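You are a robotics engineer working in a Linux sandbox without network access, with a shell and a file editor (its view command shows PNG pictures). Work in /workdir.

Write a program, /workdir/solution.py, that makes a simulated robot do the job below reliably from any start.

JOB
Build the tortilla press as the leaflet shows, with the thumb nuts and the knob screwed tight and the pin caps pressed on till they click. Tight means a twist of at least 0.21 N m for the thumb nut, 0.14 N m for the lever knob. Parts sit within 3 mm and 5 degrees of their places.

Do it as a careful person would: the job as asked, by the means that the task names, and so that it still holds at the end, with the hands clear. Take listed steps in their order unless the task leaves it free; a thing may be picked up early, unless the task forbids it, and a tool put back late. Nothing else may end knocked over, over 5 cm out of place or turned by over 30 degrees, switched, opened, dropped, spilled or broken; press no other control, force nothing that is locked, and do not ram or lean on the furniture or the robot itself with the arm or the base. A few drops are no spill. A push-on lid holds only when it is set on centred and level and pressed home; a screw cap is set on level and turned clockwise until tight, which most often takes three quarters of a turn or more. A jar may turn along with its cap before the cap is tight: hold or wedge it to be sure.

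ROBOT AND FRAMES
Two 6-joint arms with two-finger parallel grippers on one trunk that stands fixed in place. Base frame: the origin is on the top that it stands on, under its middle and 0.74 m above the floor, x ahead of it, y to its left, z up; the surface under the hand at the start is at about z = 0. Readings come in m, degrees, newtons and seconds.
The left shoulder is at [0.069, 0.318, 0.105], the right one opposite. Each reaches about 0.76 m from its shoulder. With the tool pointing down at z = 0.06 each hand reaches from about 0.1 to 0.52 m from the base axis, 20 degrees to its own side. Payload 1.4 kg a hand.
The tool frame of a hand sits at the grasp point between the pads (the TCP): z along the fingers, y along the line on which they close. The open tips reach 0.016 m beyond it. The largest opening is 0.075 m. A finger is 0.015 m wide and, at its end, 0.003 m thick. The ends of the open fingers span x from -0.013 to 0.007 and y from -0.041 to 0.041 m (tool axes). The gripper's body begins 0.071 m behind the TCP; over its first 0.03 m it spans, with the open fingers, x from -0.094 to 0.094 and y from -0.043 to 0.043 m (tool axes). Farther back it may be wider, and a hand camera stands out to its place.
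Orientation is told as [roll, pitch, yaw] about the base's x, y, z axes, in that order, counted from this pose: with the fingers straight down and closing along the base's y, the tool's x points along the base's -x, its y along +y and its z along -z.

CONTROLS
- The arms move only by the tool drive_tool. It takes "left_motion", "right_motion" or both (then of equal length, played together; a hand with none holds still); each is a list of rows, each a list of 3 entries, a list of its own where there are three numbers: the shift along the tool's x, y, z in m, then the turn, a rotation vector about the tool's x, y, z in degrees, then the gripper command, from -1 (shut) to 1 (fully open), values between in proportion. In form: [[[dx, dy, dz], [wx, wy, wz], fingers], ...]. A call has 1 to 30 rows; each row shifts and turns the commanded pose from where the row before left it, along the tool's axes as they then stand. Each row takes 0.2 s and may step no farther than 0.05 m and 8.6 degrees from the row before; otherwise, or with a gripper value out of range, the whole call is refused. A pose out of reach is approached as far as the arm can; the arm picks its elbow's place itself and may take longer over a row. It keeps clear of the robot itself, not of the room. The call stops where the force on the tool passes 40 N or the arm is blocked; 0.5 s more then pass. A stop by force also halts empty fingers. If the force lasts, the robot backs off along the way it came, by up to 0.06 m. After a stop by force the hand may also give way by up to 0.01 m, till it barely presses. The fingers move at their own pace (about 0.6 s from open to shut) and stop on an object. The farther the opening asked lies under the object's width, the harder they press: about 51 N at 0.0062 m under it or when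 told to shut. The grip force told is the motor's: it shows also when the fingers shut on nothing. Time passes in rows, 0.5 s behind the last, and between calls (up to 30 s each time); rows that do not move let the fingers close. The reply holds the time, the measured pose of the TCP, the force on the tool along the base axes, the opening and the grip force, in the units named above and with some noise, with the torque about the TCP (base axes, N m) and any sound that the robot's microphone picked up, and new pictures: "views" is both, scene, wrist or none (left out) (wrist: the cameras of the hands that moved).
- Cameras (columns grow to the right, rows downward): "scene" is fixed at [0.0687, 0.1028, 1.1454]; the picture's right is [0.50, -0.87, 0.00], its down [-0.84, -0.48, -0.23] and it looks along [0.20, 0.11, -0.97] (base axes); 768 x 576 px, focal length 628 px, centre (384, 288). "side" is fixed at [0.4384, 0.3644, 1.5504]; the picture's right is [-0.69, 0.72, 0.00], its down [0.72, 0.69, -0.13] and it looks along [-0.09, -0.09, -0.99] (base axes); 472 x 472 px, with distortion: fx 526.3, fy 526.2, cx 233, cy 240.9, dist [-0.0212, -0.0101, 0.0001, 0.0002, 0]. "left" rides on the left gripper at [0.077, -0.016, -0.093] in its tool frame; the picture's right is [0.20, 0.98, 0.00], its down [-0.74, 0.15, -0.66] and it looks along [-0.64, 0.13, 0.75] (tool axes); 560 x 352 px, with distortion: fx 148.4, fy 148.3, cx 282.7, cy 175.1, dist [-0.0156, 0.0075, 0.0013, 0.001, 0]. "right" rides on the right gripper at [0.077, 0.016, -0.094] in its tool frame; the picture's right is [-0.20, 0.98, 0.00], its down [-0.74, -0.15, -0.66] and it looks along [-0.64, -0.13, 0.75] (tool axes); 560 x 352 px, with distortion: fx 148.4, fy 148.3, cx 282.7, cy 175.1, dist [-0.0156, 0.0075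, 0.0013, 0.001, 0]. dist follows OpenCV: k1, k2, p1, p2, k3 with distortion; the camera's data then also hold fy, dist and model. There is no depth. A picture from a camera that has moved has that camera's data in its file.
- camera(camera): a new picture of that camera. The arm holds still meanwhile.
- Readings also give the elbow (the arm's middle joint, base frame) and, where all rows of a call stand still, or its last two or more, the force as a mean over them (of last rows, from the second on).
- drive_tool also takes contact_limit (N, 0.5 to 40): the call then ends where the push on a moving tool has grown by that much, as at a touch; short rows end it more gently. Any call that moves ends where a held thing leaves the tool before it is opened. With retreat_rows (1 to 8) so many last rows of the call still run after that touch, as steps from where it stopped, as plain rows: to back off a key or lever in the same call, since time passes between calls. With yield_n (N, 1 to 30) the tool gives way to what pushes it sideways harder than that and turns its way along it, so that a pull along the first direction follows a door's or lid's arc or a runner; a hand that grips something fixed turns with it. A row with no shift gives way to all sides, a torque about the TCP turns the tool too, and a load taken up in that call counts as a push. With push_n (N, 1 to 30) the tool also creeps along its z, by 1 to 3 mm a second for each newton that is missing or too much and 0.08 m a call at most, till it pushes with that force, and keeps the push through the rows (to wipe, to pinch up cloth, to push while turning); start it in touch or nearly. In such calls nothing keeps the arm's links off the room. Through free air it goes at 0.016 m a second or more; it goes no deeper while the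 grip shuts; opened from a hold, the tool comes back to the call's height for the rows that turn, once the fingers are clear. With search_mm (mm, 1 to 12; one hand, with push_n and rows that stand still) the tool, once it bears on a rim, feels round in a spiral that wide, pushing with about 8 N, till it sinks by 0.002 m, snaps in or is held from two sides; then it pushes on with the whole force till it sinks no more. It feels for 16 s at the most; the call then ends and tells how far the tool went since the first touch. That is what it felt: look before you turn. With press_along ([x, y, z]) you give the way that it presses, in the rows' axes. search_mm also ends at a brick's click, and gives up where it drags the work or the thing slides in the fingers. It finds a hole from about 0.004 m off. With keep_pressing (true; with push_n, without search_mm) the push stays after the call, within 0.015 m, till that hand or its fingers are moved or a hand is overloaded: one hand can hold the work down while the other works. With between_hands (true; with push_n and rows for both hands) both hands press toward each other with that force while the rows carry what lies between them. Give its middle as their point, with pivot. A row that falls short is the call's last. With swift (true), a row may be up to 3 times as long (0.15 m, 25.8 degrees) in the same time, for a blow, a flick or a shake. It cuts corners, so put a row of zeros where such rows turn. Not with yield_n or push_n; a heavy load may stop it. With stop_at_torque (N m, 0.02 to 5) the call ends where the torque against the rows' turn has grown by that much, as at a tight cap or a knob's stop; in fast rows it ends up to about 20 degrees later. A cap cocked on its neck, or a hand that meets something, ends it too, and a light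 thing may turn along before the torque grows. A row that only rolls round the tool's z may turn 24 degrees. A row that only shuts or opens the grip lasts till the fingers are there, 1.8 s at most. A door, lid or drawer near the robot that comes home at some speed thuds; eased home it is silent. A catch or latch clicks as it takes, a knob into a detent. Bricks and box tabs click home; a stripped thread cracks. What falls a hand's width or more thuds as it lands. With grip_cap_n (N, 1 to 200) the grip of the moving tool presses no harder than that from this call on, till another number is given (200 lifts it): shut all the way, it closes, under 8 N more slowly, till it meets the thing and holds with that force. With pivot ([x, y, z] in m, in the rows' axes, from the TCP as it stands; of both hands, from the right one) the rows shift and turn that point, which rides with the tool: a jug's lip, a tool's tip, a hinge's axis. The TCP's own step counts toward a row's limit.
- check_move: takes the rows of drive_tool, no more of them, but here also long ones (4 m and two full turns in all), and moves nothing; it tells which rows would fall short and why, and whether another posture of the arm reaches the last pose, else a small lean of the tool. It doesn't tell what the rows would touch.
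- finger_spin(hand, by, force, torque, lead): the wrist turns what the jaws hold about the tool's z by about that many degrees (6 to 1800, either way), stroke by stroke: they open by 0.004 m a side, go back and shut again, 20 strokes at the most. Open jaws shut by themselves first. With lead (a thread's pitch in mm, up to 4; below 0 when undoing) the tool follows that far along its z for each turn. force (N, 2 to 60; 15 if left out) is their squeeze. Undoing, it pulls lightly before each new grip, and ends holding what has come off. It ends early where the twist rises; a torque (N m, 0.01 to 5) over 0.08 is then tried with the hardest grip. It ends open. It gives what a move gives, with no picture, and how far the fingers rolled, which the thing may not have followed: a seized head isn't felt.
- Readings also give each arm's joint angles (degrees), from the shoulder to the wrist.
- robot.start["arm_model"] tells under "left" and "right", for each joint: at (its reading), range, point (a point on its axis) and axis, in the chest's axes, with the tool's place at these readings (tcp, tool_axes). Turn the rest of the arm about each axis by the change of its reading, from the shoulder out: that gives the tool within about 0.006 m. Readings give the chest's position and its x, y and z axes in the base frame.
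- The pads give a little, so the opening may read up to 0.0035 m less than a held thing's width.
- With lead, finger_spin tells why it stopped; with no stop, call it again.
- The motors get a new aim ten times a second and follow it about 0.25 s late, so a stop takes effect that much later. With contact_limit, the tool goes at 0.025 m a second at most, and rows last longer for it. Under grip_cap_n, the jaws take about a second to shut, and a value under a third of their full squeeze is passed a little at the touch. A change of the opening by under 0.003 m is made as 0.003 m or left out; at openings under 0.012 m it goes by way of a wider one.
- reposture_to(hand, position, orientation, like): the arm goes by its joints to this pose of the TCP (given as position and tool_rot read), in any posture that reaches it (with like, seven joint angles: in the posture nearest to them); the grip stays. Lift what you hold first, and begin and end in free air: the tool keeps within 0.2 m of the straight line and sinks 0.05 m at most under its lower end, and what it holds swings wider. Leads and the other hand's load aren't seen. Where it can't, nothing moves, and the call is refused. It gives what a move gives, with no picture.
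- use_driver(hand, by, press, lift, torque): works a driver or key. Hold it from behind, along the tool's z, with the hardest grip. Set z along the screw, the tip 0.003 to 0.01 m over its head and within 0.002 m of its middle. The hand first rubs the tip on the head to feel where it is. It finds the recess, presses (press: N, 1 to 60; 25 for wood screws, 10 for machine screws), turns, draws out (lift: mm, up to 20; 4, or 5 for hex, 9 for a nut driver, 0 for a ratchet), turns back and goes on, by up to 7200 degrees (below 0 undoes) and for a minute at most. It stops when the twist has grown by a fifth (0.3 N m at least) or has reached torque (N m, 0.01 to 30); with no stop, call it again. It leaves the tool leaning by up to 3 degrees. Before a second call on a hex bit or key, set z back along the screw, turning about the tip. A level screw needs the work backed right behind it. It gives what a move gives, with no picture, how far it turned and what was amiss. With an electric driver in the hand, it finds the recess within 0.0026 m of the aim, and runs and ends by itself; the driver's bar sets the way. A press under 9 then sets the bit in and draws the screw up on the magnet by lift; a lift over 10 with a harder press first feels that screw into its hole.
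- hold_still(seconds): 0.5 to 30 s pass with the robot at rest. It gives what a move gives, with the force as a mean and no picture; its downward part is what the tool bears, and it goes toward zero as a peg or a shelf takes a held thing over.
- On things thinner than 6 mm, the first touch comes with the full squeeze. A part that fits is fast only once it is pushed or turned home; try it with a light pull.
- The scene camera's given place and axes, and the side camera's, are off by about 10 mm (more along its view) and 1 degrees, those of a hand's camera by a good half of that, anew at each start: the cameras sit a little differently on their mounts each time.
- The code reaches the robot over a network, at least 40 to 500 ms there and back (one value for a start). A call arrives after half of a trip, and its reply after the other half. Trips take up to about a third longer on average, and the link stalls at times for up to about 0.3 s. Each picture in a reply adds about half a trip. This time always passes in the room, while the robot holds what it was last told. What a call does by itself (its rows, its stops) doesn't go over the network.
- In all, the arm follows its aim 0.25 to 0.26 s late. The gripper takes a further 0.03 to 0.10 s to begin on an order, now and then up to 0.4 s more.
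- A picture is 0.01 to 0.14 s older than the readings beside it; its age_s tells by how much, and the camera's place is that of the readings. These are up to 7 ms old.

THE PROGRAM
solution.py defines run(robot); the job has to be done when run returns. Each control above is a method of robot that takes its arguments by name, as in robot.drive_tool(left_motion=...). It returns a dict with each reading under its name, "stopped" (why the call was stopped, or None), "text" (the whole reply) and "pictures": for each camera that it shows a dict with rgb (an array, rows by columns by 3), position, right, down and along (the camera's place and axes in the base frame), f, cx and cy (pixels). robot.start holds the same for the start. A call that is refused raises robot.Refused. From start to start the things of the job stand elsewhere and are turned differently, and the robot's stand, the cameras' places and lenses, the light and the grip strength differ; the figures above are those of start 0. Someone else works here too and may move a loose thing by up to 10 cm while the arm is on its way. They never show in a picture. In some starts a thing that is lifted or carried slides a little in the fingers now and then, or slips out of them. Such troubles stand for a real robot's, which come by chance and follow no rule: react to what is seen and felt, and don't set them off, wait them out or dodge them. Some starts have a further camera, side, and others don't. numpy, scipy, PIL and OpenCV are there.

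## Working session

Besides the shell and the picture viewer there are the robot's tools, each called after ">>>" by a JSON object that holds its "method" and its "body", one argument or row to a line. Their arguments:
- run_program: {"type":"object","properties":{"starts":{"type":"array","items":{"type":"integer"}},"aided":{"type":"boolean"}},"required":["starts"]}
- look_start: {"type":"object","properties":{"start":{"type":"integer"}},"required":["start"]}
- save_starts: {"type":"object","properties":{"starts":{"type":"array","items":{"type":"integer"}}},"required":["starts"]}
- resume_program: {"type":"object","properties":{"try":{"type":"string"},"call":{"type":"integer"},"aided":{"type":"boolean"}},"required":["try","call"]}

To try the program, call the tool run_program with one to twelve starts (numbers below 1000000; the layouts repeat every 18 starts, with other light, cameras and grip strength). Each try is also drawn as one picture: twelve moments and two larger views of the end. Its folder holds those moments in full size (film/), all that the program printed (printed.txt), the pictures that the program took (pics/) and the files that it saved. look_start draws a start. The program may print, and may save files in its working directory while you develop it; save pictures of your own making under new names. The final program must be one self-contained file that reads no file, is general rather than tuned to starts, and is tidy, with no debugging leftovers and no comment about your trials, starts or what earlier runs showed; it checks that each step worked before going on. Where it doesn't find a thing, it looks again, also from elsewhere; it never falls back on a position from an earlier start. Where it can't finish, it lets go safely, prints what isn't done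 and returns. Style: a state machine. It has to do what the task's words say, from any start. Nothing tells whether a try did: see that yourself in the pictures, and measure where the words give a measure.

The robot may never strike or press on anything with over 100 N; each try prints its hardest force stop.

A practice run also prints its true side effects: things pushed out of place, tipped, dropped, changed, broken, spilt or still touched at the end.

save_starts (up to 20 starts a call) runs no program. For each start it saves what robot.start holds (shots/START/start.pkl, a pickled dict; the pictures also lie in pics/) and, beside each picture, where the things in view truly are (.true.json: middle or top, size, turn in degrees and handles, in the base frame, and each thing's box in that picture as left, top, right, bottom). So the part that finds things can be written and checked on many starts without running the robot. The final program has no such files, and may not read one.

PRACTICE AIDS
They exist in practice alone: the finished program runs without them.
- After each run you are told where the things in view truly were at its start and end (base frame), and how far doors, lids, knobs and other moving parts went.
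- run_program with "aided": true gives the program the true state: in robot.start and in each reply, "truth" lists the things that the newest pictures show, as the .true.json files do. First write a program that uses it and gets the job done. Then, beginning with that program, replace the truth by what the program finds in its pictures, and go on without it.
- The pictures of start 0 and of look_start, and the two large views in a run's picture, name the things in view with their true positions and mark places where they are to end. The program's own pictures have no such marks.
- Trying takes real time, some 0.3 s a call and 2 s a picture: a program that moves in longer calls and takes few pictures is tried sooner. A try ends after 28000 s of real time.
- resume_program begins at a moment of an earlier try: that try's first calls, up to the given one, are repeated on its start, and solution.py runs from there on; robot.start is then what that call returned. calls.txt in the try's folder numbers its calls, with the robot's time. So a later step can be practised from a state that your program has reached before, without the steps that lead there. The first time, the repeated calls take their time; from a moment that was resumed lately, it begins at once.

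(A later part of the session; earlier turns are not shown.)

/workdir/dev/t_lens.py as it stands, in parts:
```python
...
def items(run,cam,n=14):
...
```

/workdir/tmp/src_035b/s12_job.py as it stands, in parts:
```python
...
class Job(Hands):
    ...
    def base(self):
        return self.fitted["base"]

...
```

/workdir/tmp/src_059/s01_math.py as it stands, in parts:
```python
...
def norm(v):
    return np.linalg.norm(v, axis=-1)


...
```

>>> {"method": "run_program", "body": {
  "starts": [136,137,138,139,140,141,142,143,144,145,146,147]
}}

```text
start 136: the program ran to its end; ended at 3094 s after 1074 calls; force stops 0; side effects: none; picture: runs/059_start136/film.png
truly, at the start (base frame, m): press base middle [0.366, -0.062, 0.021], turned -87.0 degrees; hinge bracket middle [0.166, 0.148, 0.025], turned -10.0 degrees; lever bracket middle [0.301, -0.291, 0.046], turned 161.0 degrees; pressing plate middle [0.452, 0.365, 0.031], turned -91.0 degrees; pivot pin middle [0.34, 0.143, 0.011], turned 25.0 degrees; wear pad middle [0.478, -0.22, 0.009], turned 44.0 degrees; press lever middle [0.513, -0.47, 0.017], turned -95.0 degrees; pivot pin middle [0.4, 0.134, 0.011], turned 25.0 degrees; thumb nut middle [0.135, 0.069, 0.008], turned 135.0 degrees; thumb nut middle [0.459, 0.176, 0.008], turned 128.0 degrees; thumb nut middle [0.144, 0.009, 0.008], turned -35.0 degrees; thumb nut middle [0.376, -0.397, 0.008], turned -141.0 degrees; pin cap middle [0.266, -0.218, 0.011], turned -37.0 degrees; pin cap middle [0.329, -0.197, 0.011], turned -14.0 degrees; lever knob middle [0.633, -0.35, 0.017], turned -97.0 degrees; pin rest middle [0.369, 0.127, 0.007], turned -98.0 degrees
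truly, at the end (base frame, m): press base middle [0.366, -0.062, 0.021], turned -87.0 degrees; hinge bracket middle [0.484, -0.055, 0.051], turned -86.0 degrees; lever bracket middle [0.248, -0.068, 0.072], turned 94.0 degrees; pressing plate middle [0.387, -0.061, 0.057], turned -87.0 degrees; pivot pin middle [0.484, -0.052, 0.061], turned 4.0 degrees; wear pad middle [0.357, -0.062, 0.085], turned 3.0 degrees; press lever middle [0.358, -0.062, 0.11], turned -87.0 degrees; pivot pin middle [0.247, -0.065, 0.103], turned 3.0 degrees; thumb nut middle [0.48, 0.013, 0.037], turned 157.0 degrees; thumb nut middle [0.251, -0.126, 0.037], turned 65.0 degrees; thumb nut middle [0.488, -0.123, 0.037], turned -144.0 degrees; thumb nut middle [0.245, -0.012, 0.037], turned -39.0 degrees; pin cap middle [0.249, -0.096, 0.103], turned -176.0 degrees; pin cap middle [0.486, -0.084, 0.061], turned 4.0 degrees; lever knob middle [0.464, -0.056, 0.132], turned -65.0 degrees
lever bracket: done
hinge bracket: done
thumb nut 1: the nut slipped out of the fingers
thumb nut 1: done
thumb nut 2: done
thumb nut 3: done
thumb nut 4: done
plate: done
hinge pin: done
hinge cap: done
wear pad: done
lever: done
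lever pin: done
lever cap: done
knob: done
The tortilla press is built.

start 137: the program ran to its end; ended at 2851 s after 962 calls; force stops 0; side effects: none; picture: runs/059_start137/film.png
truly, at the start (base frame, m): press base middle [0.365, 0.155, 0.021], turned -90.0 degrees; hinge bracket middle [0.239, 0.564, 0.025], turned -71.0 degrees; lever bracket middle [0.469, -0.063, 0.046], turned -89.0 degrees; pressing plate middle [0.451, 0.547, 0.031], turned 23.0 degrees; pivot pin middle [0.343, 0.31, 0.011], turned 26.0 degrees; wear pad middle [0.374, -0.074, 0.009], turned 171.0 degrees; press lever middle [0.3, -0.308, 0.017], turned 150.0 degrees; pivot pin middle [0.403, 0.303, 0.011], turned 26.0 degrees; thumb nut middle [0.151, -0.036, 0.008], turned 76.0 degrees; thumb nut middle [0.473, 0.332, 0.008], turned 18.0 degrees; thumb nut middle [0.147, 0.107, 0.008], turned -30.0 degrees; thumb nut middle [0.093, 0.032, 0.008], turned 145.0 degrees; pin cap middle [0.299, 0.019, 0.011], turned -62.0 degrees; pin cap middle [0.38, 0.01, 0.011], turned -62.0 degrees; lever knob middle [0.181, -0.119, 0.017], turned 178.0 degrees; pin rest middle [0.372, 0.295, 0.007], turned -97.0 degrees
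truly, at the end (base frame, m): press base middle [0.364, 0.155, 0.021], turned -90.0 degrees; hinge bracket middle [0.482, 0.154, 0.05], turned -90.0 degrees; lever bracket middle [0.247, 0.156, 0.072], turned -90.0 degrees; pressing plate middle [0.385, 0.154, 0.057], turned -90.0 degrees; pivot pin middle [0.483, 0.158, 0.061], turned -180.0 degrees; wear pad middle [0.355, 0.155, 0.085], turned 179.0 degrees; press lever middle [0.356, 0.156, 0.11], turned -90.0 degrees; pivot pin middle [0.247, 0.159, 0.103], turned -1.0 degrees; thumb nut middle [0.247, 0.098, 0.037], turned 89.0 degrees; thumb nut middle [0.482, 0.223, 0.037], turned -17.0 degrees; thumb nut middle [0.246, 0.212, 0.037], turned 38.0 degrees; thumb nut middle [0.483, 0.087, 0.037], turned 31.0 degrees; pin cap middle [0.247, 0.128, 0.103], turned 179.0 degrees; pin cap middle [0.483, 0.126, 0.061], turned 0.0 degrees; lever knob middle [0.462, 0.156, 0.132], turned -122.0 degrees
lever bracket: done
hinge bracket: done
thumb nut 1: done
thumb nut 2: done
thumb nut 3: done
thumb nut 4: done
plate: done
hinge pin: done
hinge cap: done
wear pad: done
lever: done
lever pin: done
lever cap: done
knob: done
The tortilla press is built.

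start 138: the program ran to its end; ended at 2775 s after 986 calls; force stops 0; side effects: none; picture: runs/059_start138/film.png
truly, at the start (base frame, m): press base middle [0.342, -0.045, 0.021], turned -93.0 degrees; hinge bracket middle [0.226, 0.353, 0.025], turned 53.0 degrees; lever bracket middle [0.438, -0.538, 0.046], turned -158.0 degrees; pressing plate middle [0.482, 0.38, 0.031], turned -18.0 degrees; pivot pin middle [0.37, 0.155, 0.011], turned 16.0 degrees; wear pad middle [0.326, -0.314, 0.009], turned -24.0 degrees; press lever middle [0.275, -0.386, 0.017], turned 94.0 degrees; pivot pin middle [0.427, 0.137, 0.011], turned 16.0 degrees; thumb nut middle [0.089, 0.065, 0.008], turned -152.0 degrees; thumb nut middle [0.17, 0.203, 0.008], turned 25.0 degrees; thumb nut middle [0.258, -0.203, 0.008], turned 146.0 degrees; thumb nut middle [0.481, -0.291, 0.008], turned -74.0 degrees; pin cap middle [0.341, -0.249, 0.011], turned -43.0 degrees; pin cap middle [0.337, -0.208, 0.011], turned -15.0 degrees; lever knob middle [0.136, -0.216, 0.017], turned -91.0 degrees; pin rest middle [0.395, 0.135, 0.007], turned -108.0 degrees
truly, at the end (base frame, m): press base middle [0.342, -0.045, 0.021], turned -93.0 degrees; hinge bracket middle [0.46, -0.05, 0.05], turned -92.0 degrees; lever bracket middle [0.224, -0.039, 0.072], turned -93.0 degrees; pressing plate middle [0.363, -0.046, 0.057], turned -93.0 degrees; pivot pin middle [0.459, -0.048, 0.061], turned -2.0 degrees; wear pad middle [0.332, -0.044, 0.085], turned -3.0 degrees; press lever middle [0.334, -0.045, 0.11], turned -93.0 degrees; pivot pin middle [0.224, -0.037, 0.103], turned -3.0 degrees; thumb nut middle [0.456, -0.119, 0.037], turned 108.0 degrees; thumb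 nut middle [0.221, -0.096, 0.037], turned -63.0 degrees; thumb nut middle [0.227, 0.018, 0.037], turned 162.0 degrees; thumb nut middle [0.463, 0.017, 0.037], turned -51.0 degrees; pin cap middle [0.458, -0.079, 0.061], turned 178.0 degrees; pin cap middle [0.223, -0.068, 0.103], turned 177.0 degrees; lever knob middle [0.441, -0.05, 0.132], turned 55.0 degrees
lever bracket: done
hinge bracket: done
thumb nut 1: done
thumb nut 2: done
thumb nut 3: done
thumb nut 4: done
plate: done
hinge pin: done
hinge cap: done
wear pad: done
lever: done
lever pin: done
lever cap: done
knob: done
The tortilla press is built.

start 139: the program ran to its end; ended at 2685 s after 880 calls; force stops 0; side effects: none; picture: runs/059_start139/film.png
truly, at the start (base frame, m): press base middle [0.311, 0.042, 0.021], turned -84.0 degrees; hinge bracket middle [0.194, 0.382, 0.025], turned -180.0 degrees; lever bracket middle [0.233, -0.162, 0.046], turned -6.0 degrees; pressing plate middle [0.459, 0.417, 0.031], turned -88.0 degrees; pivot pin middle [0.376, 0.227, 0.011], turned 50.0 degrees; wear pad middle [0.299, -0.251, 0.009], turned 5.0 degrees; press lever middle [0.261, -0.462, 0.017], turned 143.0 degrees; pivot pin middle [0.433, 0.244, 0.011], turned 50.0 degrees; thumb nut middle [0.205, 0.195, 0.008], turned 153.0 degrees; thumb nut middle [0.509, 0.155, 0.008], turned 55.0 degrees; thumb nut middle [0.118, -0.195, 0.008], turned -166.0 degrees; thumb nut middle [0.407, -0.22, 0.008], turned -107.0 degrees; pin cap middle [0.261, -0.109, 0.011], turned -24.0 degrees; pin cap middle [0.374, -0.132, 0.011], turned -42.0 degrees; lever knob middle [0.474, -0.286, 0.017], turned 180.0 degrees; pin rest middle [0.408, 0.225, 0.007], turned -73.0 degrees
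truly, at the end (base frame, m): press base middle [0.311, 0.041, 0.021], turned -84.0 degrees; hinge bracket middle [0.427, 0.053, 0.05], turned 96.0 degrees; lever bracket middle [0.193, 0.029, 0.072], turned -84.0 degrees; pressing plate middle [0.332, 0.043, 0.057], turned -84.0 degrees; pivot pin middle [0.427, 0.055, 0.061], turned 7.0 degrees; wear pad middle [0.3, 0.04, 0.085], turned 6.0 degrees; press lever middle [0.301, 0.041, 0.11], turned -84.0 degrees; pivot pin middle [0.192, 0.032, 0.103], turned -174.0 degrees; thumb nut middle [0.199, -0.028, 0.037], turned 73.0 degrees; thumb nut middle [0.421, 0.121, 0.037], turned 22.0 degrees; thumb nut middle [0.435, -0.014, 0.037], turned 71.0 degrees; thumb nut middle [0.187, 0.086, 0.037], turned -78.0 degrees; pin cap middle [0.196, 0.001, 0.103], turned -174.0 degrees; pin cap middle [0.431, 0.024, 0.061], turned -173.0 degrees; lever knob middle [0.407, 0.052, 0.132], turned -129.0 degrees
lever bracket: done
hinge bracket: done
thumb nut 1: done
thumb nut 2: done
thumb nut 3: done
thumb nut 4: done
plate: done
hinge pin: done
hinge cap: done
wear pad: done
lever: the lever slipped out of the fingers
lever: done
lever pin: done
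lever cap: done
knob: done
The tortilla press is built.

start 140: the program ran to its end; ended at 2845 s after 964 calls; force stops 0; side effects: none; picture: runs/059_start140/film.png
truly, at the start (base frame, m): press base middle [0.369, 0.242, 0.021], turned -90.0 degrees; hinge bracket middle [0.145, 0.527, 0.025], turned -135.0 degrees; lever bracket middle [0.332, -0.095, 0.046], turned -147.0 degrees; pressing plate middle [0.389, 0.592, 0.031], turned -74.0 degrees; pivot pin middle [0.31, 0.404, 0.011], turned 41.0 degrees; wear pad middle [0.294, 0.063, 0.009], turned 93.0 degrees; press lever middle [0.55, -0.182, 0.017], turned 163.0 degrees; pivot pin middle [0.37, 0.411, 0.011], turned 41.0 degrees; thumb nut middle [0.074, 0.169, 0.008], turned -68.0 degrees; thumb nut middle [0.423, 0.407, 0.008], turned 44.0 degrees; thumb nut middle [0.171, 0.367, 0.008], turned 93.0 degrees; thumb nut middle [0.178, 0.182, 0.008], turned 18.0 degrees; pin cap middle [0.415, 0.063, 0.011], turned -36.0 degrees; pin cap middle [0.424, 0.107, 0.011], turned 2.0 degrees; lever knob middle [0.183, 0.101, 0.017], turned -73.0 degrees; pin rest middle [0.341, 0.397, 0.007], turned -83.0 degrees
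truly, at the end (base frame, m): press base middle [0.369, 0.241, 0.021], turned -90.0 degrees; hinge bracket middle [0.488, 0.242, 0.05], turned 90.0 degrees; lever bracket middle [0.251, 0.241, 0.072], turned -90.0 degrees; pressing plate middle [0.39, 0.242, 0.057], turned -90.0 degrees; pivot pin middle [0.487, 0.245, 0.061], turned 2.0 degrees; wear pad middle [0.358, 0.241, 0.085], turned -179.0 degrees; press lever middle [0.36, 0.242, 0.11], turned -90.0 degrees; pivot pin middle [0.251, 0.244, 0.103], turned 0.0 degrees; thumb nut middle [0.487, 0.174, 0.037], turned -150.0 degrees; thumb nut middle [0.251, 0.298, 0.037], turned 46.0 degrees; thumb nut middle [0.487, 0.31, 0.037], turned 4.0 degrees; thumb nut middle [0.251, 0.184, 0.037], turned -36.0 degrees; pin cap middle [0.488, 0.214, 0.061], turned 2.0 degrees; pin cap middle [0.251, 0.213, 0.103], turned 0.0 degrees; lever knob middle [0.467, 0.242, 0.132], turned -43.0 degrees; pin rest middle [0.341, 0.397, 0.007], turned -83.0 degrees
lever bracket: done
hinge bracket: done
thumb nut 1: done
thumb nut 2: done
thumb nut 3: done
thumb nut 4: done
plate: done
hinge pin: done
hinge cap: done
wear pad: done
lever: done
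lever pin: done
lever cap: done
knob: done
The tortilla press is built.

start 141: the program ran to its end; ended at 2914 s after 939 calls; force stops 0; side effects: none; picture: runs/059_start141/film.png
truly, at the start (base frame, m): press base middle [0.3, -0.023, 0.021], turned -90.0 degrees; hinge bracket middle [0.177, 0.325, 0.025], turned -117.0 degrees; lever bracket middle [0.448, -0.282, 0.046], turned 3.0 degrees; pressing plate middle [0.454, 0.435, 0.031], turned 13.0 degrees; pivot pin middle [0.277, 0.175, 0.011], turned 44.0 degrees; wear pad middle [0.42, -0.464, 0.009], turned -161.0 degrees; press lever middle [0.19, -0.449, 0.017], turned -85.0 degrees; pivot pin middle [0.336, 0.185, 0.011], turned 44.0 degrees; thumb nut middle [0.203, 0.148, 0.008], turned 163.0 degrees; thumb nut middle [0.395, 0.155, 0.008], turned -46.0 degrees; thumb nut middle [0.331, -0.26, 0.008], turned -22.0 degrees; thumb nut middle [0.443, -0.196, 0.008], turned -123.0 degrees; pin cap middle [0.26, -0.187, 0.011], turned -49.0 degrees; pin cap middle [0.321, -0.197, 0.011], turned -53.0 degrees; lever knob middle [0.221, -0.299, 0.017], turned -66.0 degrees; pin rest middle [0.309, 0.169, 0.007], turned -80.0 degrees
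truly, at the end (base frame, m): press base middle [0.3, -0.023, 0.021], turned -90.0 degrees; hinge bracket middle [0.417, -0.024, 0.05], turned -90.0 degrees; lever bracket middle [0.181, -0.023, 0.072], turned -90.0 degrees; pressing plate middle [0.32, -0.024, 0.057], turned -91.0 degrees; pivot pin middle [0.418, -0.022, 0.061], turned 0.0 degrees; wear pad middle [0.29, -0.024, 0.085], turned 179.0 degrees; press lever middle [0.291, -0.024, 0.11], turned -90.0 degrees; pivot pin middle [0.181, -0.021, 0.103], turned 0.0 degrees; thumb nut middle [0.182, -0.08, 0.037], turned 89.0 degrees; thumb nut middle [0.418, 0.045, 0.037], turned -73.0 degrees; thumb nut middle [0.182, 0.034, 0.037], turned 14.0 degrees; thumb nut middle [0.418, -0.091, 0.037], turned -132.0 degrees; pin cap middle [0.417, -0.053, 0.061], turned 180.0 degrees; pin cap middle [0.181, -0.052, 0.103], turned -180.0 degrees; lever knob middle [0.397, -0.024, 0.132], turned 16.0 degrees
lever bracket: done
hinge bracket: done
thumb nut 1: done
thumb nut 2: done
thumb nut 3: done
thumb nut 4: done
plate: done
hinge pin: done
hinge cap: done
wear pad: done
lever: done
lever pin: done
lever cap: done
knob: done
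The tortilla press is built.

start 142: the program ran to its end; ended at 1555 s after 501 calls; force stops 0; side effects: none; picture: runs/059_start142/film.png
truly, at the start (base frame, m): press base middle [0.362, -0.066, 0.021], turned -95.0 degrees; hinge bracket middle [0.194, 0.141, 0.025], turned -168.0 degrees; lever bracket middle [0.101, -0.122, 0.046], turned 66.0 degrees; pressing plate middle [0.543, 0.35, 0.031], turned -41.0 degrees; pivot pin middle [0.335, 0.17, 0.011], turned 18.0 degrees; wear pad middle [0.514, -0.43, 0.009], turned 38.0 degrees; press lever middle [0.328, -0.424, 0.017], turned 128.0 degrees; pivot pin middle [0.393, 0.155, 0.011], turned 18.0 degrees; thumb nut middle [0.508, 0.163, 0.008], turned -61.0 degrees; thumb nut middle [0.431, 0.082, 0.008], turned -48.0 degrees; thumb nut middle [0.41, -0.26, 0.008], turned 61.0 degrees; thumb nut middle [0.593, -0.357, 0.008], turned -136.0 degrees; pin cap middle [0.318, -0.244, 0.011], turned -36.0 degrees; pin cap middle [0.372, -0.209, 0.011], turned -14.0 degrees; lever knob middle [0.481, -0.238, 0.017], turned 67.0 degrees; pin rest middle [0.361, 0.152, 0.007], turned -105.0 degrees
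truly, at the end (base frame, m): press base middle [0.362, -0.066, 0.021], turned -95.0 degrees; hinge bracket middle [0.434, -0.065, 0.042], turned 85.0 degrees; lever bracket middle [0.243, -0.055, 0.072], turned -96.0 degrees; pressing plate middle [0.543, 0.35, 0.031], turned -41.0 degrees; pivot pin middle [0.335, 0.17, 0.011], turned 18.0 degrees; wear pad middle [0.514, -0.43, 0.009], turned 38.0 degrees; press lever middle [0.328, -0.424, 0.017], turned 128.0 degrees; pivot pin middle [0.393, 0.155, 0.011], turned 18.0 degrees; thumb nut middle [0.508, 0.163, 0.008], turned -61.0 degrees; thumb nut middle [0.431, 0.082, 0.008], turned -48.0 degrees; thumb nut middle [0.41, -0.26, 0.008], turned 61.0 degrees; thumb nut middle [0.593, -0.357, 0.008], turned -136.0 degrees; pin cap middle [0.318, -0.244, 0.011], turned -36.0 degrees; pin cap middle [0.372, -0.209, 0.011], turned -14.0 degrees; lever knob middle [0.481, -0.238, 0.017], turned 67.0 degrees
lever bracket: done
hinge bracket: the hinge slipped out of the fingers
hinge bracket: no hinge is to be found
hinge bracket: no hinge is to be found
hinge bracket: no hinge is to be found
Not done: hinge bracket, thumb nut 1, thumb nut 2, thumb nut 3, thumb nut 4, plate, hinge pin, hinge cap, wear pad, lever, lever pin, lever cap, knob

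start 143: the program ran to its end; ended at 2475 s after 908 calls; force stops 0; side effects: none; picture: runs/059_start143/film.png
truly, at the start (base frame, m): press base middle [0.361, 0.238, 0.021], turned -93.0 degrees; hinge bracket middle [0.187, 0.519, 0.025], turned -30.0 degrees; lever bracket middle [0.136, -0.068, 0.046], turned 97.0 degrees; pressing plate middle [0.454, 0.619, 0.031], turned 2.0 degrees; pivot pin middle [0.329, 0.42, 0.011], turned 25.0 degrees; wear pad middle [0.354, -0.06, 0.009], turned -18.0 degrees; press lever middle [0.367, -0.238, 0.017], turned -126.0 degrees; pivot pin middle [0.389, 0.411, 0.011], turned 25.0 degrees; thumb nut middle [0.136, 0.189, 0.008], turned -96.0 degrees; thumb nut middle [0.451, 0.461, 0.008], turned -73.0 degrees; thumb nut middle [0.479, 0.045, 0.008], turned -172.0 degrees; thumb nut middle [0.267, 0.04, 0.008], turned -105.0 degrees; pin cap middle [0.356, 0.078, 0.011], turned -20.0 degrees; pin cap middle [0.402, 0.072, 0.011], turned -40.0 degrees; lever knob middle [0.496, -0.048, 0.017], turned -126.0 degrees; pin rest middle [0.357, 0.405, 0.007], turned -98.0 degrees
truly, at the end (base frame, m): press base middle [0.36, 0.238, 0.021], turned -93.0 degrees; hinge bracket middle [0.479, 0.232, 0.05], turned -93.0 degrees; lever bracket middle [0.243, 0.245, 0.071], turned -93.0 degrees; pressing plate middle [0.382, 0.237, 0.057], turned -93.0 degrees; pivot pin middle [0.479, 0.235, 0.061], turned -5.0 degrees; wear pad middle [0.352, 0.238, 0.085], turned -3.0 degrees; press lever middle [0.353, 0.239, 0.11], turned -93.0 degrees; pivot pin middle [0.243, 0.248, 0.103], turned -3.0 degrees; thumb nut middle [0.24, 0.187, 0.037], turned -153.0 degrees; thumb nut middle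 [0.482, 0.3, 0.037], turned -113.0 degrees; thumb nut middle [0.475, 0.164, 0.037], turned 176.0 degrees; thumb nut middle [0.245, 0.301, 0.037], turned -28.0 degrees; pin cap middle [0.241, 0.217, 0.103], turned 177.0 degrees; pin cap middle [0.477, 0.203, 0.061], turned -5.0 degrees; lever knob middle [0.459, 0.234, 0.132], turned -99.0 degrees; pin rest middle [0.357, 0.405, 0.007], turned -98.0 degrees
lever bracket: done
hinge bracket: done
thumb nut 1: done
thumb nut 2: done
thumb nut 3: done
thumb nut 4: done
plate: done
hinge pin: done
hinge cap: done
wear pad: done
lever: done
lever pin: done
lever cap: done
knob: done
The tortilla press is built.

start 144: the program ran to its end; ended at 2933 s after 1121 calls; force stops 0; side effects: none; picture: runs/059_start144/film.png
truly, at the start (base frame, m): press base middle [0.37, 0.25, 0.021], turned -91.0 degrees; hinge bracket middle [0.162, 0.366, 0.025], turned -104.0 degrees; lever bracket middle [0.341, -0.159, 0.046], turned -69.0 degrees; pressing plate middle [0.347, 0.669, 0.031], turned -42.0 degrees; pivot pin middle [0.359, 0.415, 0.011], turned 58.0 degrees; wear pad middle [0.125, -0.096, 0.009], turned -30.0 degrees; press lever middle [0.53, -0.119, 0.017], turned -110.0 degrees; pivot pin middle [0.414, 0.44, 0.011], turned 58.0 degrees; thumb nut middle [0.142, 0.226, 0.008], turned -70.0 degrees; thumb nut middle [0.489, 0.38, 0.008], turned -109.0 degrees; thumb nut middle [0.274, 0.102, 0.008], turned -142.0 degrees; thumb nut middle [0.338, 0.037, 0.008], turned 151.0 degrees; pin cap middle [0.459, 0.111, 0.011], turned -25.0 degrees; pin cap middle [0.358, 0.126, 0.011], turned -25.0 degrees; lever knob middle [0.086, 0.078, 0.017], turned -128.0 degrees; pin rest middle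 [0.391, 0.418, 0.007], turned -66.0 degrees
truly, at the end (base frame, m): press base middle [0.369, 0.249, 0.021], turned -91.0 degrees; hinge bracket middle [0.488, 0.249, 0.05], turned -90.0 degrees; lever bracket middle [0.251, 0.25, 0.072], turned -90.0 degrees; pressing plate middle [0.39, 0.249, 0.057], turned -90.0 degrees; pivot pin middle [0.488, 0.252, 0.061], turned 180.0 degrees; wear pad middle [0.358, 0.249, 0.085], turned 0.0 degrees; press lever middle [0.36, 0.25, 0.11], turned -90.0 degrees; pivot pin middle [0.251, 0.253, 0.103], turned -1.0 degrees; thumb nut middle [0.487, 0.18, 0.037], turned -167.0 degrees; thumb nut middle [0.488, 0.316, 0.037], turned -144.0 degrees; thumb nut middle [0.251, 0.193, 0.037], turned -166.0 degrees; thumb nut middle [0.252, 0.307, 0.037], turned -133.0 degrees; pin cap middle [0.251, 0.222, 0.103], turned -1.0 degrees; pin cap middle [0.488, 0.22, 0.061], turned 0.0 degrees; lever knob middle [0.466, 0.249, 0.132], turned -67.0 degrees; pin rest middle [0.39, 0.417, 0.007], turned -65.0 degrees
lever bracket: done
hinge bracket: done
thumb nut 1: done
thumb nut 2: done
thumb nut 3: done
thumb nut 4: done
plate: the plate slipped out of the fingers
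plate: done
hinge pin: done
hinge cap: done
wear pad: done
lever: done
lever pin: done
lever cap: the right hand cannot reach there
lever cap: done
knob: done
The tortilla press is built.

start 145: the program ran to its end; ended at 2479 s after 950 calls; force stops 0; side effects: none; picture: runs/059_start145/film.png
truly, at the start (base frame, m): press base middle [0.366, -0.252, 0.021], turned -81.0 degrees; hinge bracket middle [0.184, -0.089, 0.025], turned 177.0 degrees; lever bracket middle [0.128, -0.477, 0.046], turned 133.0 degrees; pressing plate middle [0.47, 0.142, 0.031], turned -73.0 degrees; pivot pin middle [0.321, -0.054, 0.011], turned 45.0 degrees; wear pad middle [0.147, -0.26, 0.009], turned -79.0 degrees; press lever middle [0.519, -0.637, 0.017], turned 15.0 degrees; pivot pin middle [0.38, -0.042, 0.011], turned 45.0 degrees; thumb nut middle [0.469, -0.031, 0.008], turned 79.0 degrees; thumb nut middle [0.192, 0.006, 0.008], turned -84.0 degrees; thumb nut middle [0.425, -0.512, 0.008], turned 156.0 degrees; thumb nut middle [0.161, -0.379, 0.008], turned -85.0 degrees; pin cap middle [0.257, -0.4, 0.011], turned -3.0 degrees; pin cap middle [0.473, -0.414, 0.011], turned -25.0 degrees; lever knob middle [0.237, -0.461, 0.017], turned 1.0 degrees; pin rest middle [0.352, -0.059, 0.007], turned -79.0 degrees
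truly, at the end (base frame, m): press base middle [0.366, -0.252, 0.021], turned -81.0 degrees; hinge bracket middle [0.483, -0.234, 0.05], turned 99.0 degrees; lever bracket middle [0.249, -0.27, 0.071], turned -81.0 degrees; pressing plate middle [0.387, -0.248, 0.057], turned -81.0 degrees; pivot pin middle [0.483, -0.23, 0.061], turned 9.0 degrees; wear pad middle [0.356, -0.253, 0.085], turned -172.0 degrees; press lever middle [0.357, -0.253, 0.11], turned -81.0 degrees; pivot pin middle [0.248, -0.268, 0.103], turned 8.0 degrees; thumb nut middle [0.472, -0.167, 0.037], turned 49.0 degrees; thumb nut middle [0.24, -0.214, 0.037], turned -130.0 degrees; thumb nut middle [0.258, -0.326, 0.037], turned 110.0 degrees; thumb nut middle [0.493, -0.301, 0.037], turned 158.0 degrees; pin cap middle [0.252, -0.299, 0.103], turned 8.0 degrees; pin cap middle [0.488, -0.262, 0.061], turned 9.0 degrees; lever knob middle [0.462, -0.237, 0.132], turned 54.0 degrees
lever bracket: done
hinge bracket: done
thumb nut 1: done
thumb nut 2: done
thumb nut 3: done
thumb nut 4: done
plate: done
hinge pin: done
hinge cap: done
wear pad: done
lever: done
lever pin: done
lever cap: done
knob: done
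The tortilla press is built.

start 146: the program ran to its end; ended at 2415 s after 868 calls; force stops 0; side effects: none; picture: runs/059_start146/film.png
truly, at the start (base frame, m): press base middle [0.382, 0.164, 0.021], turned -89.0 degrees; hinge bracket middle [0.159, 0.399, 0.025], turned -73.0 degrees; lever bracket middle [0.156, 0.111, 0.046], turned -82.0 degrees; pressing plate middle [0.445, 0.494, 0.031], turned -98.0 degrees; pivot pin middle [0.296, 0.312, 0.011], turned 42.0 degrees; wear pad middle [0.487, -0.115, 0.009], turned 86.0 degrees; press lever middle [0.212, -0.158, 0.017], turned -122.0 degrees; pivot pin middle [0.356, 0.32, 0.011], turned 42.0 degrees; thumb nut middle [0.289, -0.015, 0.008], turned 81.0 degrees; thumb nut middle [0.488, 0.315, 0.008], turned 30.0 degrees; thumb nut middle [0.084, 0.149, 0.008], turned 67.0 degrees; thumb nut middle [0.492, -0.247, 0.008], turned 59.0 degrees; pin cap middle [0.445, 0.025, 0.011], turned -3.0 degrees; pin cap middle [0.417, -0.041, 0.011], turned -16.0 degrees; lever knob middle [0.567, -0.136, 0.017], turned -39.0 degrees; pin rest middle [0.328, 0.305, 0.007], turned -82.0 degrees
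truly, at the end (base frame, m): press base middle [0.381, 0.164, 0.021], turned -89.0 degrees; hinge bracket middle [0.5, 0.165, 0.05], turned -89.0 degrees; lever bracket middle [0.263, 0.163, 0.071], turned -90.0 degrees; pressing plate middle [0.402, 0.164, 0.057], turned -90.0 degrees; pivot pin middle [0.5, 0.168, 0.061], turned -180.0 degrees; wear pad middle [0.372, 0.163, 0.085], turned 0.0 degrees; press lever middle [0.372, 0.164, 0.11], turned -89.0 degrees; pivot pin middle [0.262, 0.166, 0.103], turned -179.0 degrees; thumb nut middle [0.264, 0.106, 0.037], turned 72.0 degrees; thumb nut middle [0.498, 0.233, 0.037], turned -8.0 degrees; thumb nut middle [0.262, 0.22, 0.037], turned 132.0 degrees; thumb nut middle [0.5, 0.097, 0.037], turned 126.0 degrees; pin cap middle [0.263, 0.134, 0.103], turned -179.0 degrees; pin cap middle [0.5, 0.137, 0.061], turned 0.0 degrees; lever knob middle [0.478, 0.167, 0.132], turned 7.0 degrees
lever bracket: done
hinge bracket: done
thumb nut 1: done
thumb nut 2: done
thumb nut 3: done
thumb nut 4: done
plate: done
hinge pin: done
hinge cap: done
wear pad: done
lever: done
lever pin: done
lever cap: done
knob: done
The tortilla press is built.

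start 147: the program ran to its end; ended at 2707 s after 964 calls; force stops 0; side effects: none; picture: runs/059_start147/film.png
truly, at the start (base frame, m): press base middle [0.35, 0.158, 0.021], turned -87.0 degrees; hinge bracket middle [0.17, 0.425, 0.025], turned 33.0 degrees; lever bracket middle [0.243, -0.15, 0.046], turned -101.0 degrees; pressing plate middle [0.521, 0.602, 0.031], turned -35.0 degrees; pivot pin middle [0.363, 0.34, 0.011], turned 62.0 degrees; wear pad middle [0.156, -0.053, 0.009], turned 156.0 degrees; press lever middle [0.36, -0.177, 0.017], turned -13.0 degrees; pivot pin middle [0.416, 0.368, 0.011], turned 62.0 degrees; thumb nut middle [0.273, -0.029, 0.008], turned 98.0 degrees; thumb nut middle [0.491, 0.373, 0.008], turned 116.0 degrees; thumb nut middle [0.088, 0.062, 0.008], turned 104.0 degrees; thumb nut middle [0.548, -0.271, 0.008], turned 74.0 degrees; pin cap middle [0.295, 0.025, 0.011], turned -55.0 degrees; pin cap middle [0.473, 0.028, 0.011], turned -48.0 degrees; lever knob middle [0.457, -0.079, 0.017], turned 68.0 degrees; pin rest middle [0.395, 0.344, 0.007], turned -62.0 degrees
truly, at the end (base frame, m): press base middle [0.35, 0.158, 0.021], turned -87.0 degrees; hinge bracket middle [0.468, 0.164, 0.05], turned -87.0 degrees; lever bracket middle [0.232, 0.152, 0.072], turned -87.0 degrees; pressing plate middle [0.371, 0.158, 0.057], turned -87.0 degrees; pivot pin middle [0.467, 0.167, 0.061], turned 3.0 degrees; wear pad middle [0.339, 0.157, 0.085], turned -177.0 degrees; press lever middle [0.342, 0.157, 0.11], turned -87.0 degrees; pivot pin middle [0.232, 0.155, 0.103], turned 2.0 degrees; thumb nut middle [0.235, 0.094, 0.037], turned 79.0 degrees; thumb nut middle [0.464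, 0.232, 0.037], turned 78.0 degrees; thumb nut middle [0.229, 0.208, 0.037], turned -177.0 degrees; thumb nut middle [0.471, 0.097, 0.037], turned 94.0 degrees; pin cap middle [0.469, 0.136, 0.061], turned 3.0 degrees; pin cap middle [0.233, 0.123, 0.103], turned -177.0 degrees; lever knob middle [0.448, 0.163, 0.132], turned 87.0 degrees; pin rest middle [0.396, 0.345, 0.007], turned -61.0 degrees
lever bracket: done
hinge bracket: done
thumb nut 1: the nut slipped out of the fingers
thumb nut 1: done
thumb nut 2: done
thumb nut 3: done
thumb nut 4: done
plate: done
hinge pin: done
hinge cap: done
wear pad: done
lever: done
lever pin: done
lever cap: done
knob: done
The tortilla press is built.
```

```bash
cd /workdir; cp solution.py tmp/solution_059.py; ls runs/059_start142 | head; ls runs/059_start142/pics | wc -l; ls runs/059_start142/film; grep -n "" runs/059_start142/calls.txt | sed -n 60,140p | cut -c1-140
```

```text
calls.txt
film
film.png
pics
printed.txt
solution.py
604
00_0s.png
01_246s.png
02_513s.png
03_802s.png
04_940s.png
05_1074s.png
06_1189s.png
07_1305s.png
08_1356s.png
09_1421s.png
10_1486s.png
11_1555s.png
60:60 189.2 s drive_tool
61:61 190.3 s drive_tool
62:62 192.9 s drive_tool
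63:63 195.0 s drive_tool
64:64 196.2 s drive_tool
65:65 197.1 s camera
66:66 204.1 s drive_tool
67:67 205.1 s drive_tool
68:68 209.6 s drive_tool
69:69 210.6 s drive_tool
70:70 212.8 s drive_tool
71:71 216.5 s drive_tool
72:72 218.0 s drive_tool
73:73 220.3 s drive_tool
74:74 221.3 s drive_tool
75:75 228.3 s drive_tool
76:76 229.4 s drive_tool
77:77 232.0 s drive_tool
78:78 233.9 s drive_tool
79:79 235.9 s drive_tool
80:80 236.9 s reposture_to
81:81 243.1 s drive_tool
82:82 243.6 s camera
83:83 246.1 s camera
84:84 248.8 s camera
85:85 256.9 s drive_tool
86:86 257.9 s drive_tool
87:87 266.2 s drive_tool
88:88 267.2 s drive_tool
89:89 268.8 s camera
90:90 270.9 s camera
91:91 279.0 s drive_tool
92:92 281.3 s drive_tool
93:93 282.4 s drive_tool
94:94 289.7 s drive_tool
95:95 291.4 s drive_tool
96:96 292.6 s drive_tool
97:97 293.5 s camera
98:98 296.5 s camera
99:99 304.6 s drive_tool
100:100 305.6 s drive_tool
101:101 313.4 s drive_tool
102:102 314.4 s drive_tool
103:103 316.2 s camera
104:104 318.6 s camera
105:105 323.3 s drive_tool
106:106 324.4 s drive_tool
107:107 328.7 s drive_tool
108:108 329.7 s drive_tool
109:109 331.2 s camera
110:110 333.6 s camera
111:111 340.6 s drive_tool
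112:112 341.7 s drive_tool
113:113 342.9 s camera
114:114 345.3 s camera
115:115 353.8 s drive_tool
116:116 356.7 s drive_tool
117:117 357.7 s drive_tool
118:118 363.4 s drive_tool
119:119 364.4 s drive_tool
120:120 365.7 s camera
121:121 367.7 s camera
122:122 375.0 s drive_tool
123:123 376.0 s drive_tool
124:124 377.1 s camera
125:125 379.4 s camera
126:126 383.9 s drive_tool
127:127 385.0 s drive_tool
128:128 386.4 s camera
129:129 388.4 s camera
130:130 396.1 s drive_tool
131:131 397.3 s drive_tool
132:132 402.3 s drive_tool
133:133 403.4 s drive_tool
134:134 405.0 s camera
135:135 407.6 s camera
136:136 415.7 s drive_tool
137:137 417.9 s drive_tool
138:138 419.0 s drive_tool
139:139 426.4 s drive_tool
140:140 428.7 s drive_tool
```

View /workdir/runs/059_start142/film.png

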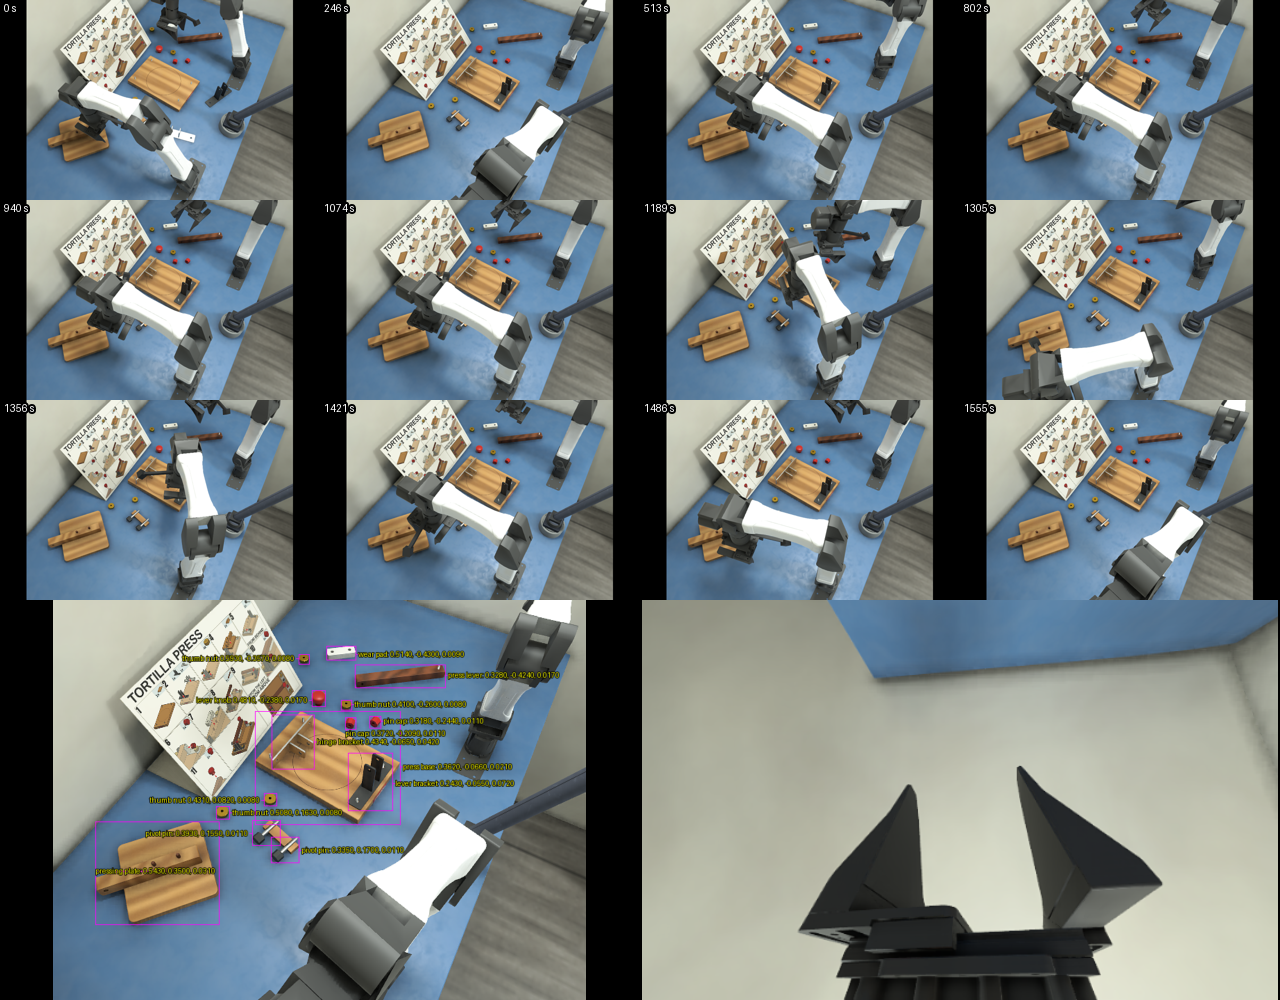

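```bash
cd /workdir; cat > dev/t_end059.py <<'E'
import numpy as np
# base(x,y,yaw), hinge, fork, plate, pad, lever, knob, pins(hinge,lever), caps(hinge,lever), nuts
R={
136:dict(b=(366,-62,-87),hinge=(484,-55,-86),fork=(248,-68,94),plate=(387,-61,-87),pad=(357,-62,3),lever=(358,-62,-87),knob=(464,-56),hp=(484,-52),lp=(247,-65),hc=(486,-84),lc=(249,-96),n=[(480,13),(251,-126),(488,-123),(245,-12)]),
137:dict(b=(364,155,-90),hinge=(482,154,-90),fork=(247,156,-90),plate=(385,154,-90),pad=(355,155,179),lever=(356,156,-90),knob=(462,156),hp=(483,158),lp=(247,159),hc=(483,126),lc=(247,128),n=[(247,98),(482,223),(246,212),(483,87)]),
138:dict(b=(342,-45,-93),hinge=(460,-50,-92),fork=(224,-39,-93),plate=(363,-46,-93),pad=(332,-44,-3),lever=(334,-45,-93),knob=(441,-50),hp=(459,-48),lp=(224,-37),hc=(458,-79),lc=(223,-68),n=[(456,-119),(221,-96),(227,18),(463,17)]),
139:dict(b=(311,41,-84),hinge=(427,53,96),fork=(193,29,-84),plate=(332,43,-84),pad=(300,40,6),lever=(301,41,-84),knob=(407,52),hp=(427,55),lp=(192,32),hc=(431,24),lc=(196,1),n=[(199,-28),(421,121),(435,-14),(187,86)]),
140:dict(b=(369,241,-90),hinge=(488,242,90),fork=(251,241,-90),plate=(390,242,-90),pad=(358,241,-179),lever=(360,242,-90),knob=(467,242),hp=(487,245),lp=(251,244),hc=(488,214),lc=(251,213),n=[(487,174),(251,298),(487,310),(251,184)]),
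141:dict(b=(300,-23,-90),hinge=(417,-24,-90),fork=(181,-23,-90),plate=(320,-24,-91),pad=(290,-24,179),lever=(291,-24,-90),knob=(397,-24),hp=(418,-22),lp=(181,-21),hc=(417,-53),lc=(181,-52),n=[(182,-80),(418,45),(182,34),(418,-91)]),
143:dict(b=(360,238,-93),hinge=(479,232,-93),fork=(243,245,-93),plate=(382,237,-93),pad=(352,238,-3),lever=(353,239,-93),knob=(459,234),hp=(479,235),lp=(243,248),hc=(477,203),lc=(241,217),n=[(240,187),(482,300),(475,164),(245,301)]),
144:dict(b=(369,249,-91),hinge=(488,249,-90),fork=(251,250,-90),plate=(390,249,-90),pad=(358,249,0),lever=(360,250,-90),knob=(466,249),hp=(488,252),lp=(251,253),hc=(488,220),lc=(251,222),n=[(487,180),(488,316),(251,193),(252,307)]),
145:dict(b=(366,-252,-81),hinge=(483,-234,99),fork=(249,-270,-81),plate=(387,-248,-81),pad=(356,-253,-172),lever=(357,-253,-81),knob=(462,-237),hp=(483,-230),lp=(248,-268),hc=(488,-262),lc=(252,-299),n=[(472,-167),(240,-214),(258,-326),(493,-301)]),
146:dict(b=(381,164,-89),hinge=(500,165,-89),fork=(263,163,-90),plate=(402,164,-90),pad=(372,163,0),lever=(372,164,-89),knob=(478,167),hp=(500,168),lp=(262,166),hc=(500,137),lc=(263,134),n=[(264,106),(498,233),(262,220),(500,97)]),
147:dict(b=(350,158,-87),hinge=(468,164,-87),fork=(232,152,-87),plate=(371,158,-87),pad=(339,157,-177),lever=(342,157,-87),knob=(448,163),hp=(467,167),lp=(232,155),hc=(469,136),lc=(233,123),n=[(235,94),(464,232),(229,208),(471,97)]),
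}
I=dict(hinge=(118,0),fork=(-118,0),plate=(21,0),pad=(-10,0),lever=(-8,0),knob=(98,0),hp=(118,2.7),lp=(-118,2.7),hc=(118,-28),lc=(-118,-28))
for s,r in R.items():
    a=np.arctan2(r['hinge'][1]-r['fork'][1],r['hinge'][0]-r['fork'][0]); Rm=np.array([[np.cos(a),np.sin(a)],[-np.sin(a),np.cos(a)]])
    loc=lambda p:Rm@(np.array(p[:2])-r['b'][:2])
    d={k:np.linalg.norm(loc(r[k])-v) for k,v in I.items()}
    d['nuts']=max(min(np.linalg.norm(loc(p)-v) for v in((118,68),(118,-68),(-118,57),(-118,-57))) for p in r['n'])
    ang=max(abs((r[k][2]-r['b'][2]+45)%90-45) for k in('hinge','fork','plate','pad','lever'))
    print(s,'worst',max(d,key=d.get),round(max(d.values()),1),'mm; worst turn',ang)
E
python dev/t_end059.py; ls runs/059_start142/pics | sed -n 60,110p | tr '\n' ' '
```

```text
136 worst lp 1.3 mm; worst turn 1
137 worst nuts 1.9 mm; worst turn 1
138 worst knob 1.2 mm; worst turn 1
139 worst lever 2.2 mm; worst turn 0
140 worst lever 1.4 mm; worst turn 1
141 worst lc 1.7 mm; worst turn 1
143 worst pad 2.1 mm; worst turn 0
144 worst lever 1.4 mm; worst turn 1
145 worst lc 2.1 mm; worst turn 1
146 worst knob 2.4 mm; worst turn 1
147 worst lc 1.2 mm; worst turn 0
083_right.png 086_right.json 086_right.png 087_scene.json 087_scene.png 089_right.json 089_right.png 092_right.json 092_right.png 097_right.json 097_right.png 100_right.json 100_right.png 107_scene.json 107_scene.png 108_scene.json 108_scene.png 109_side.json 109_side.png 111_left.json 111_left.png 114_right.json 114_right.png 115_scene.json 115_scene.png 116_side.json 116_side.png 119_left.json 119_left.png 123_right.json 123_right.png 124_scene.json 124_scene.png 125_side.json 125_side.png 127_left.json 127_left.png 130_right.json 130_right.png 131_scene.json 131_scene.png 132_side.json 132_side.png 134_left.json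 134_left.png 136_right.json 136_right.png 137_scene.json 137_scene.png 138_side.json 138_side.png 
```

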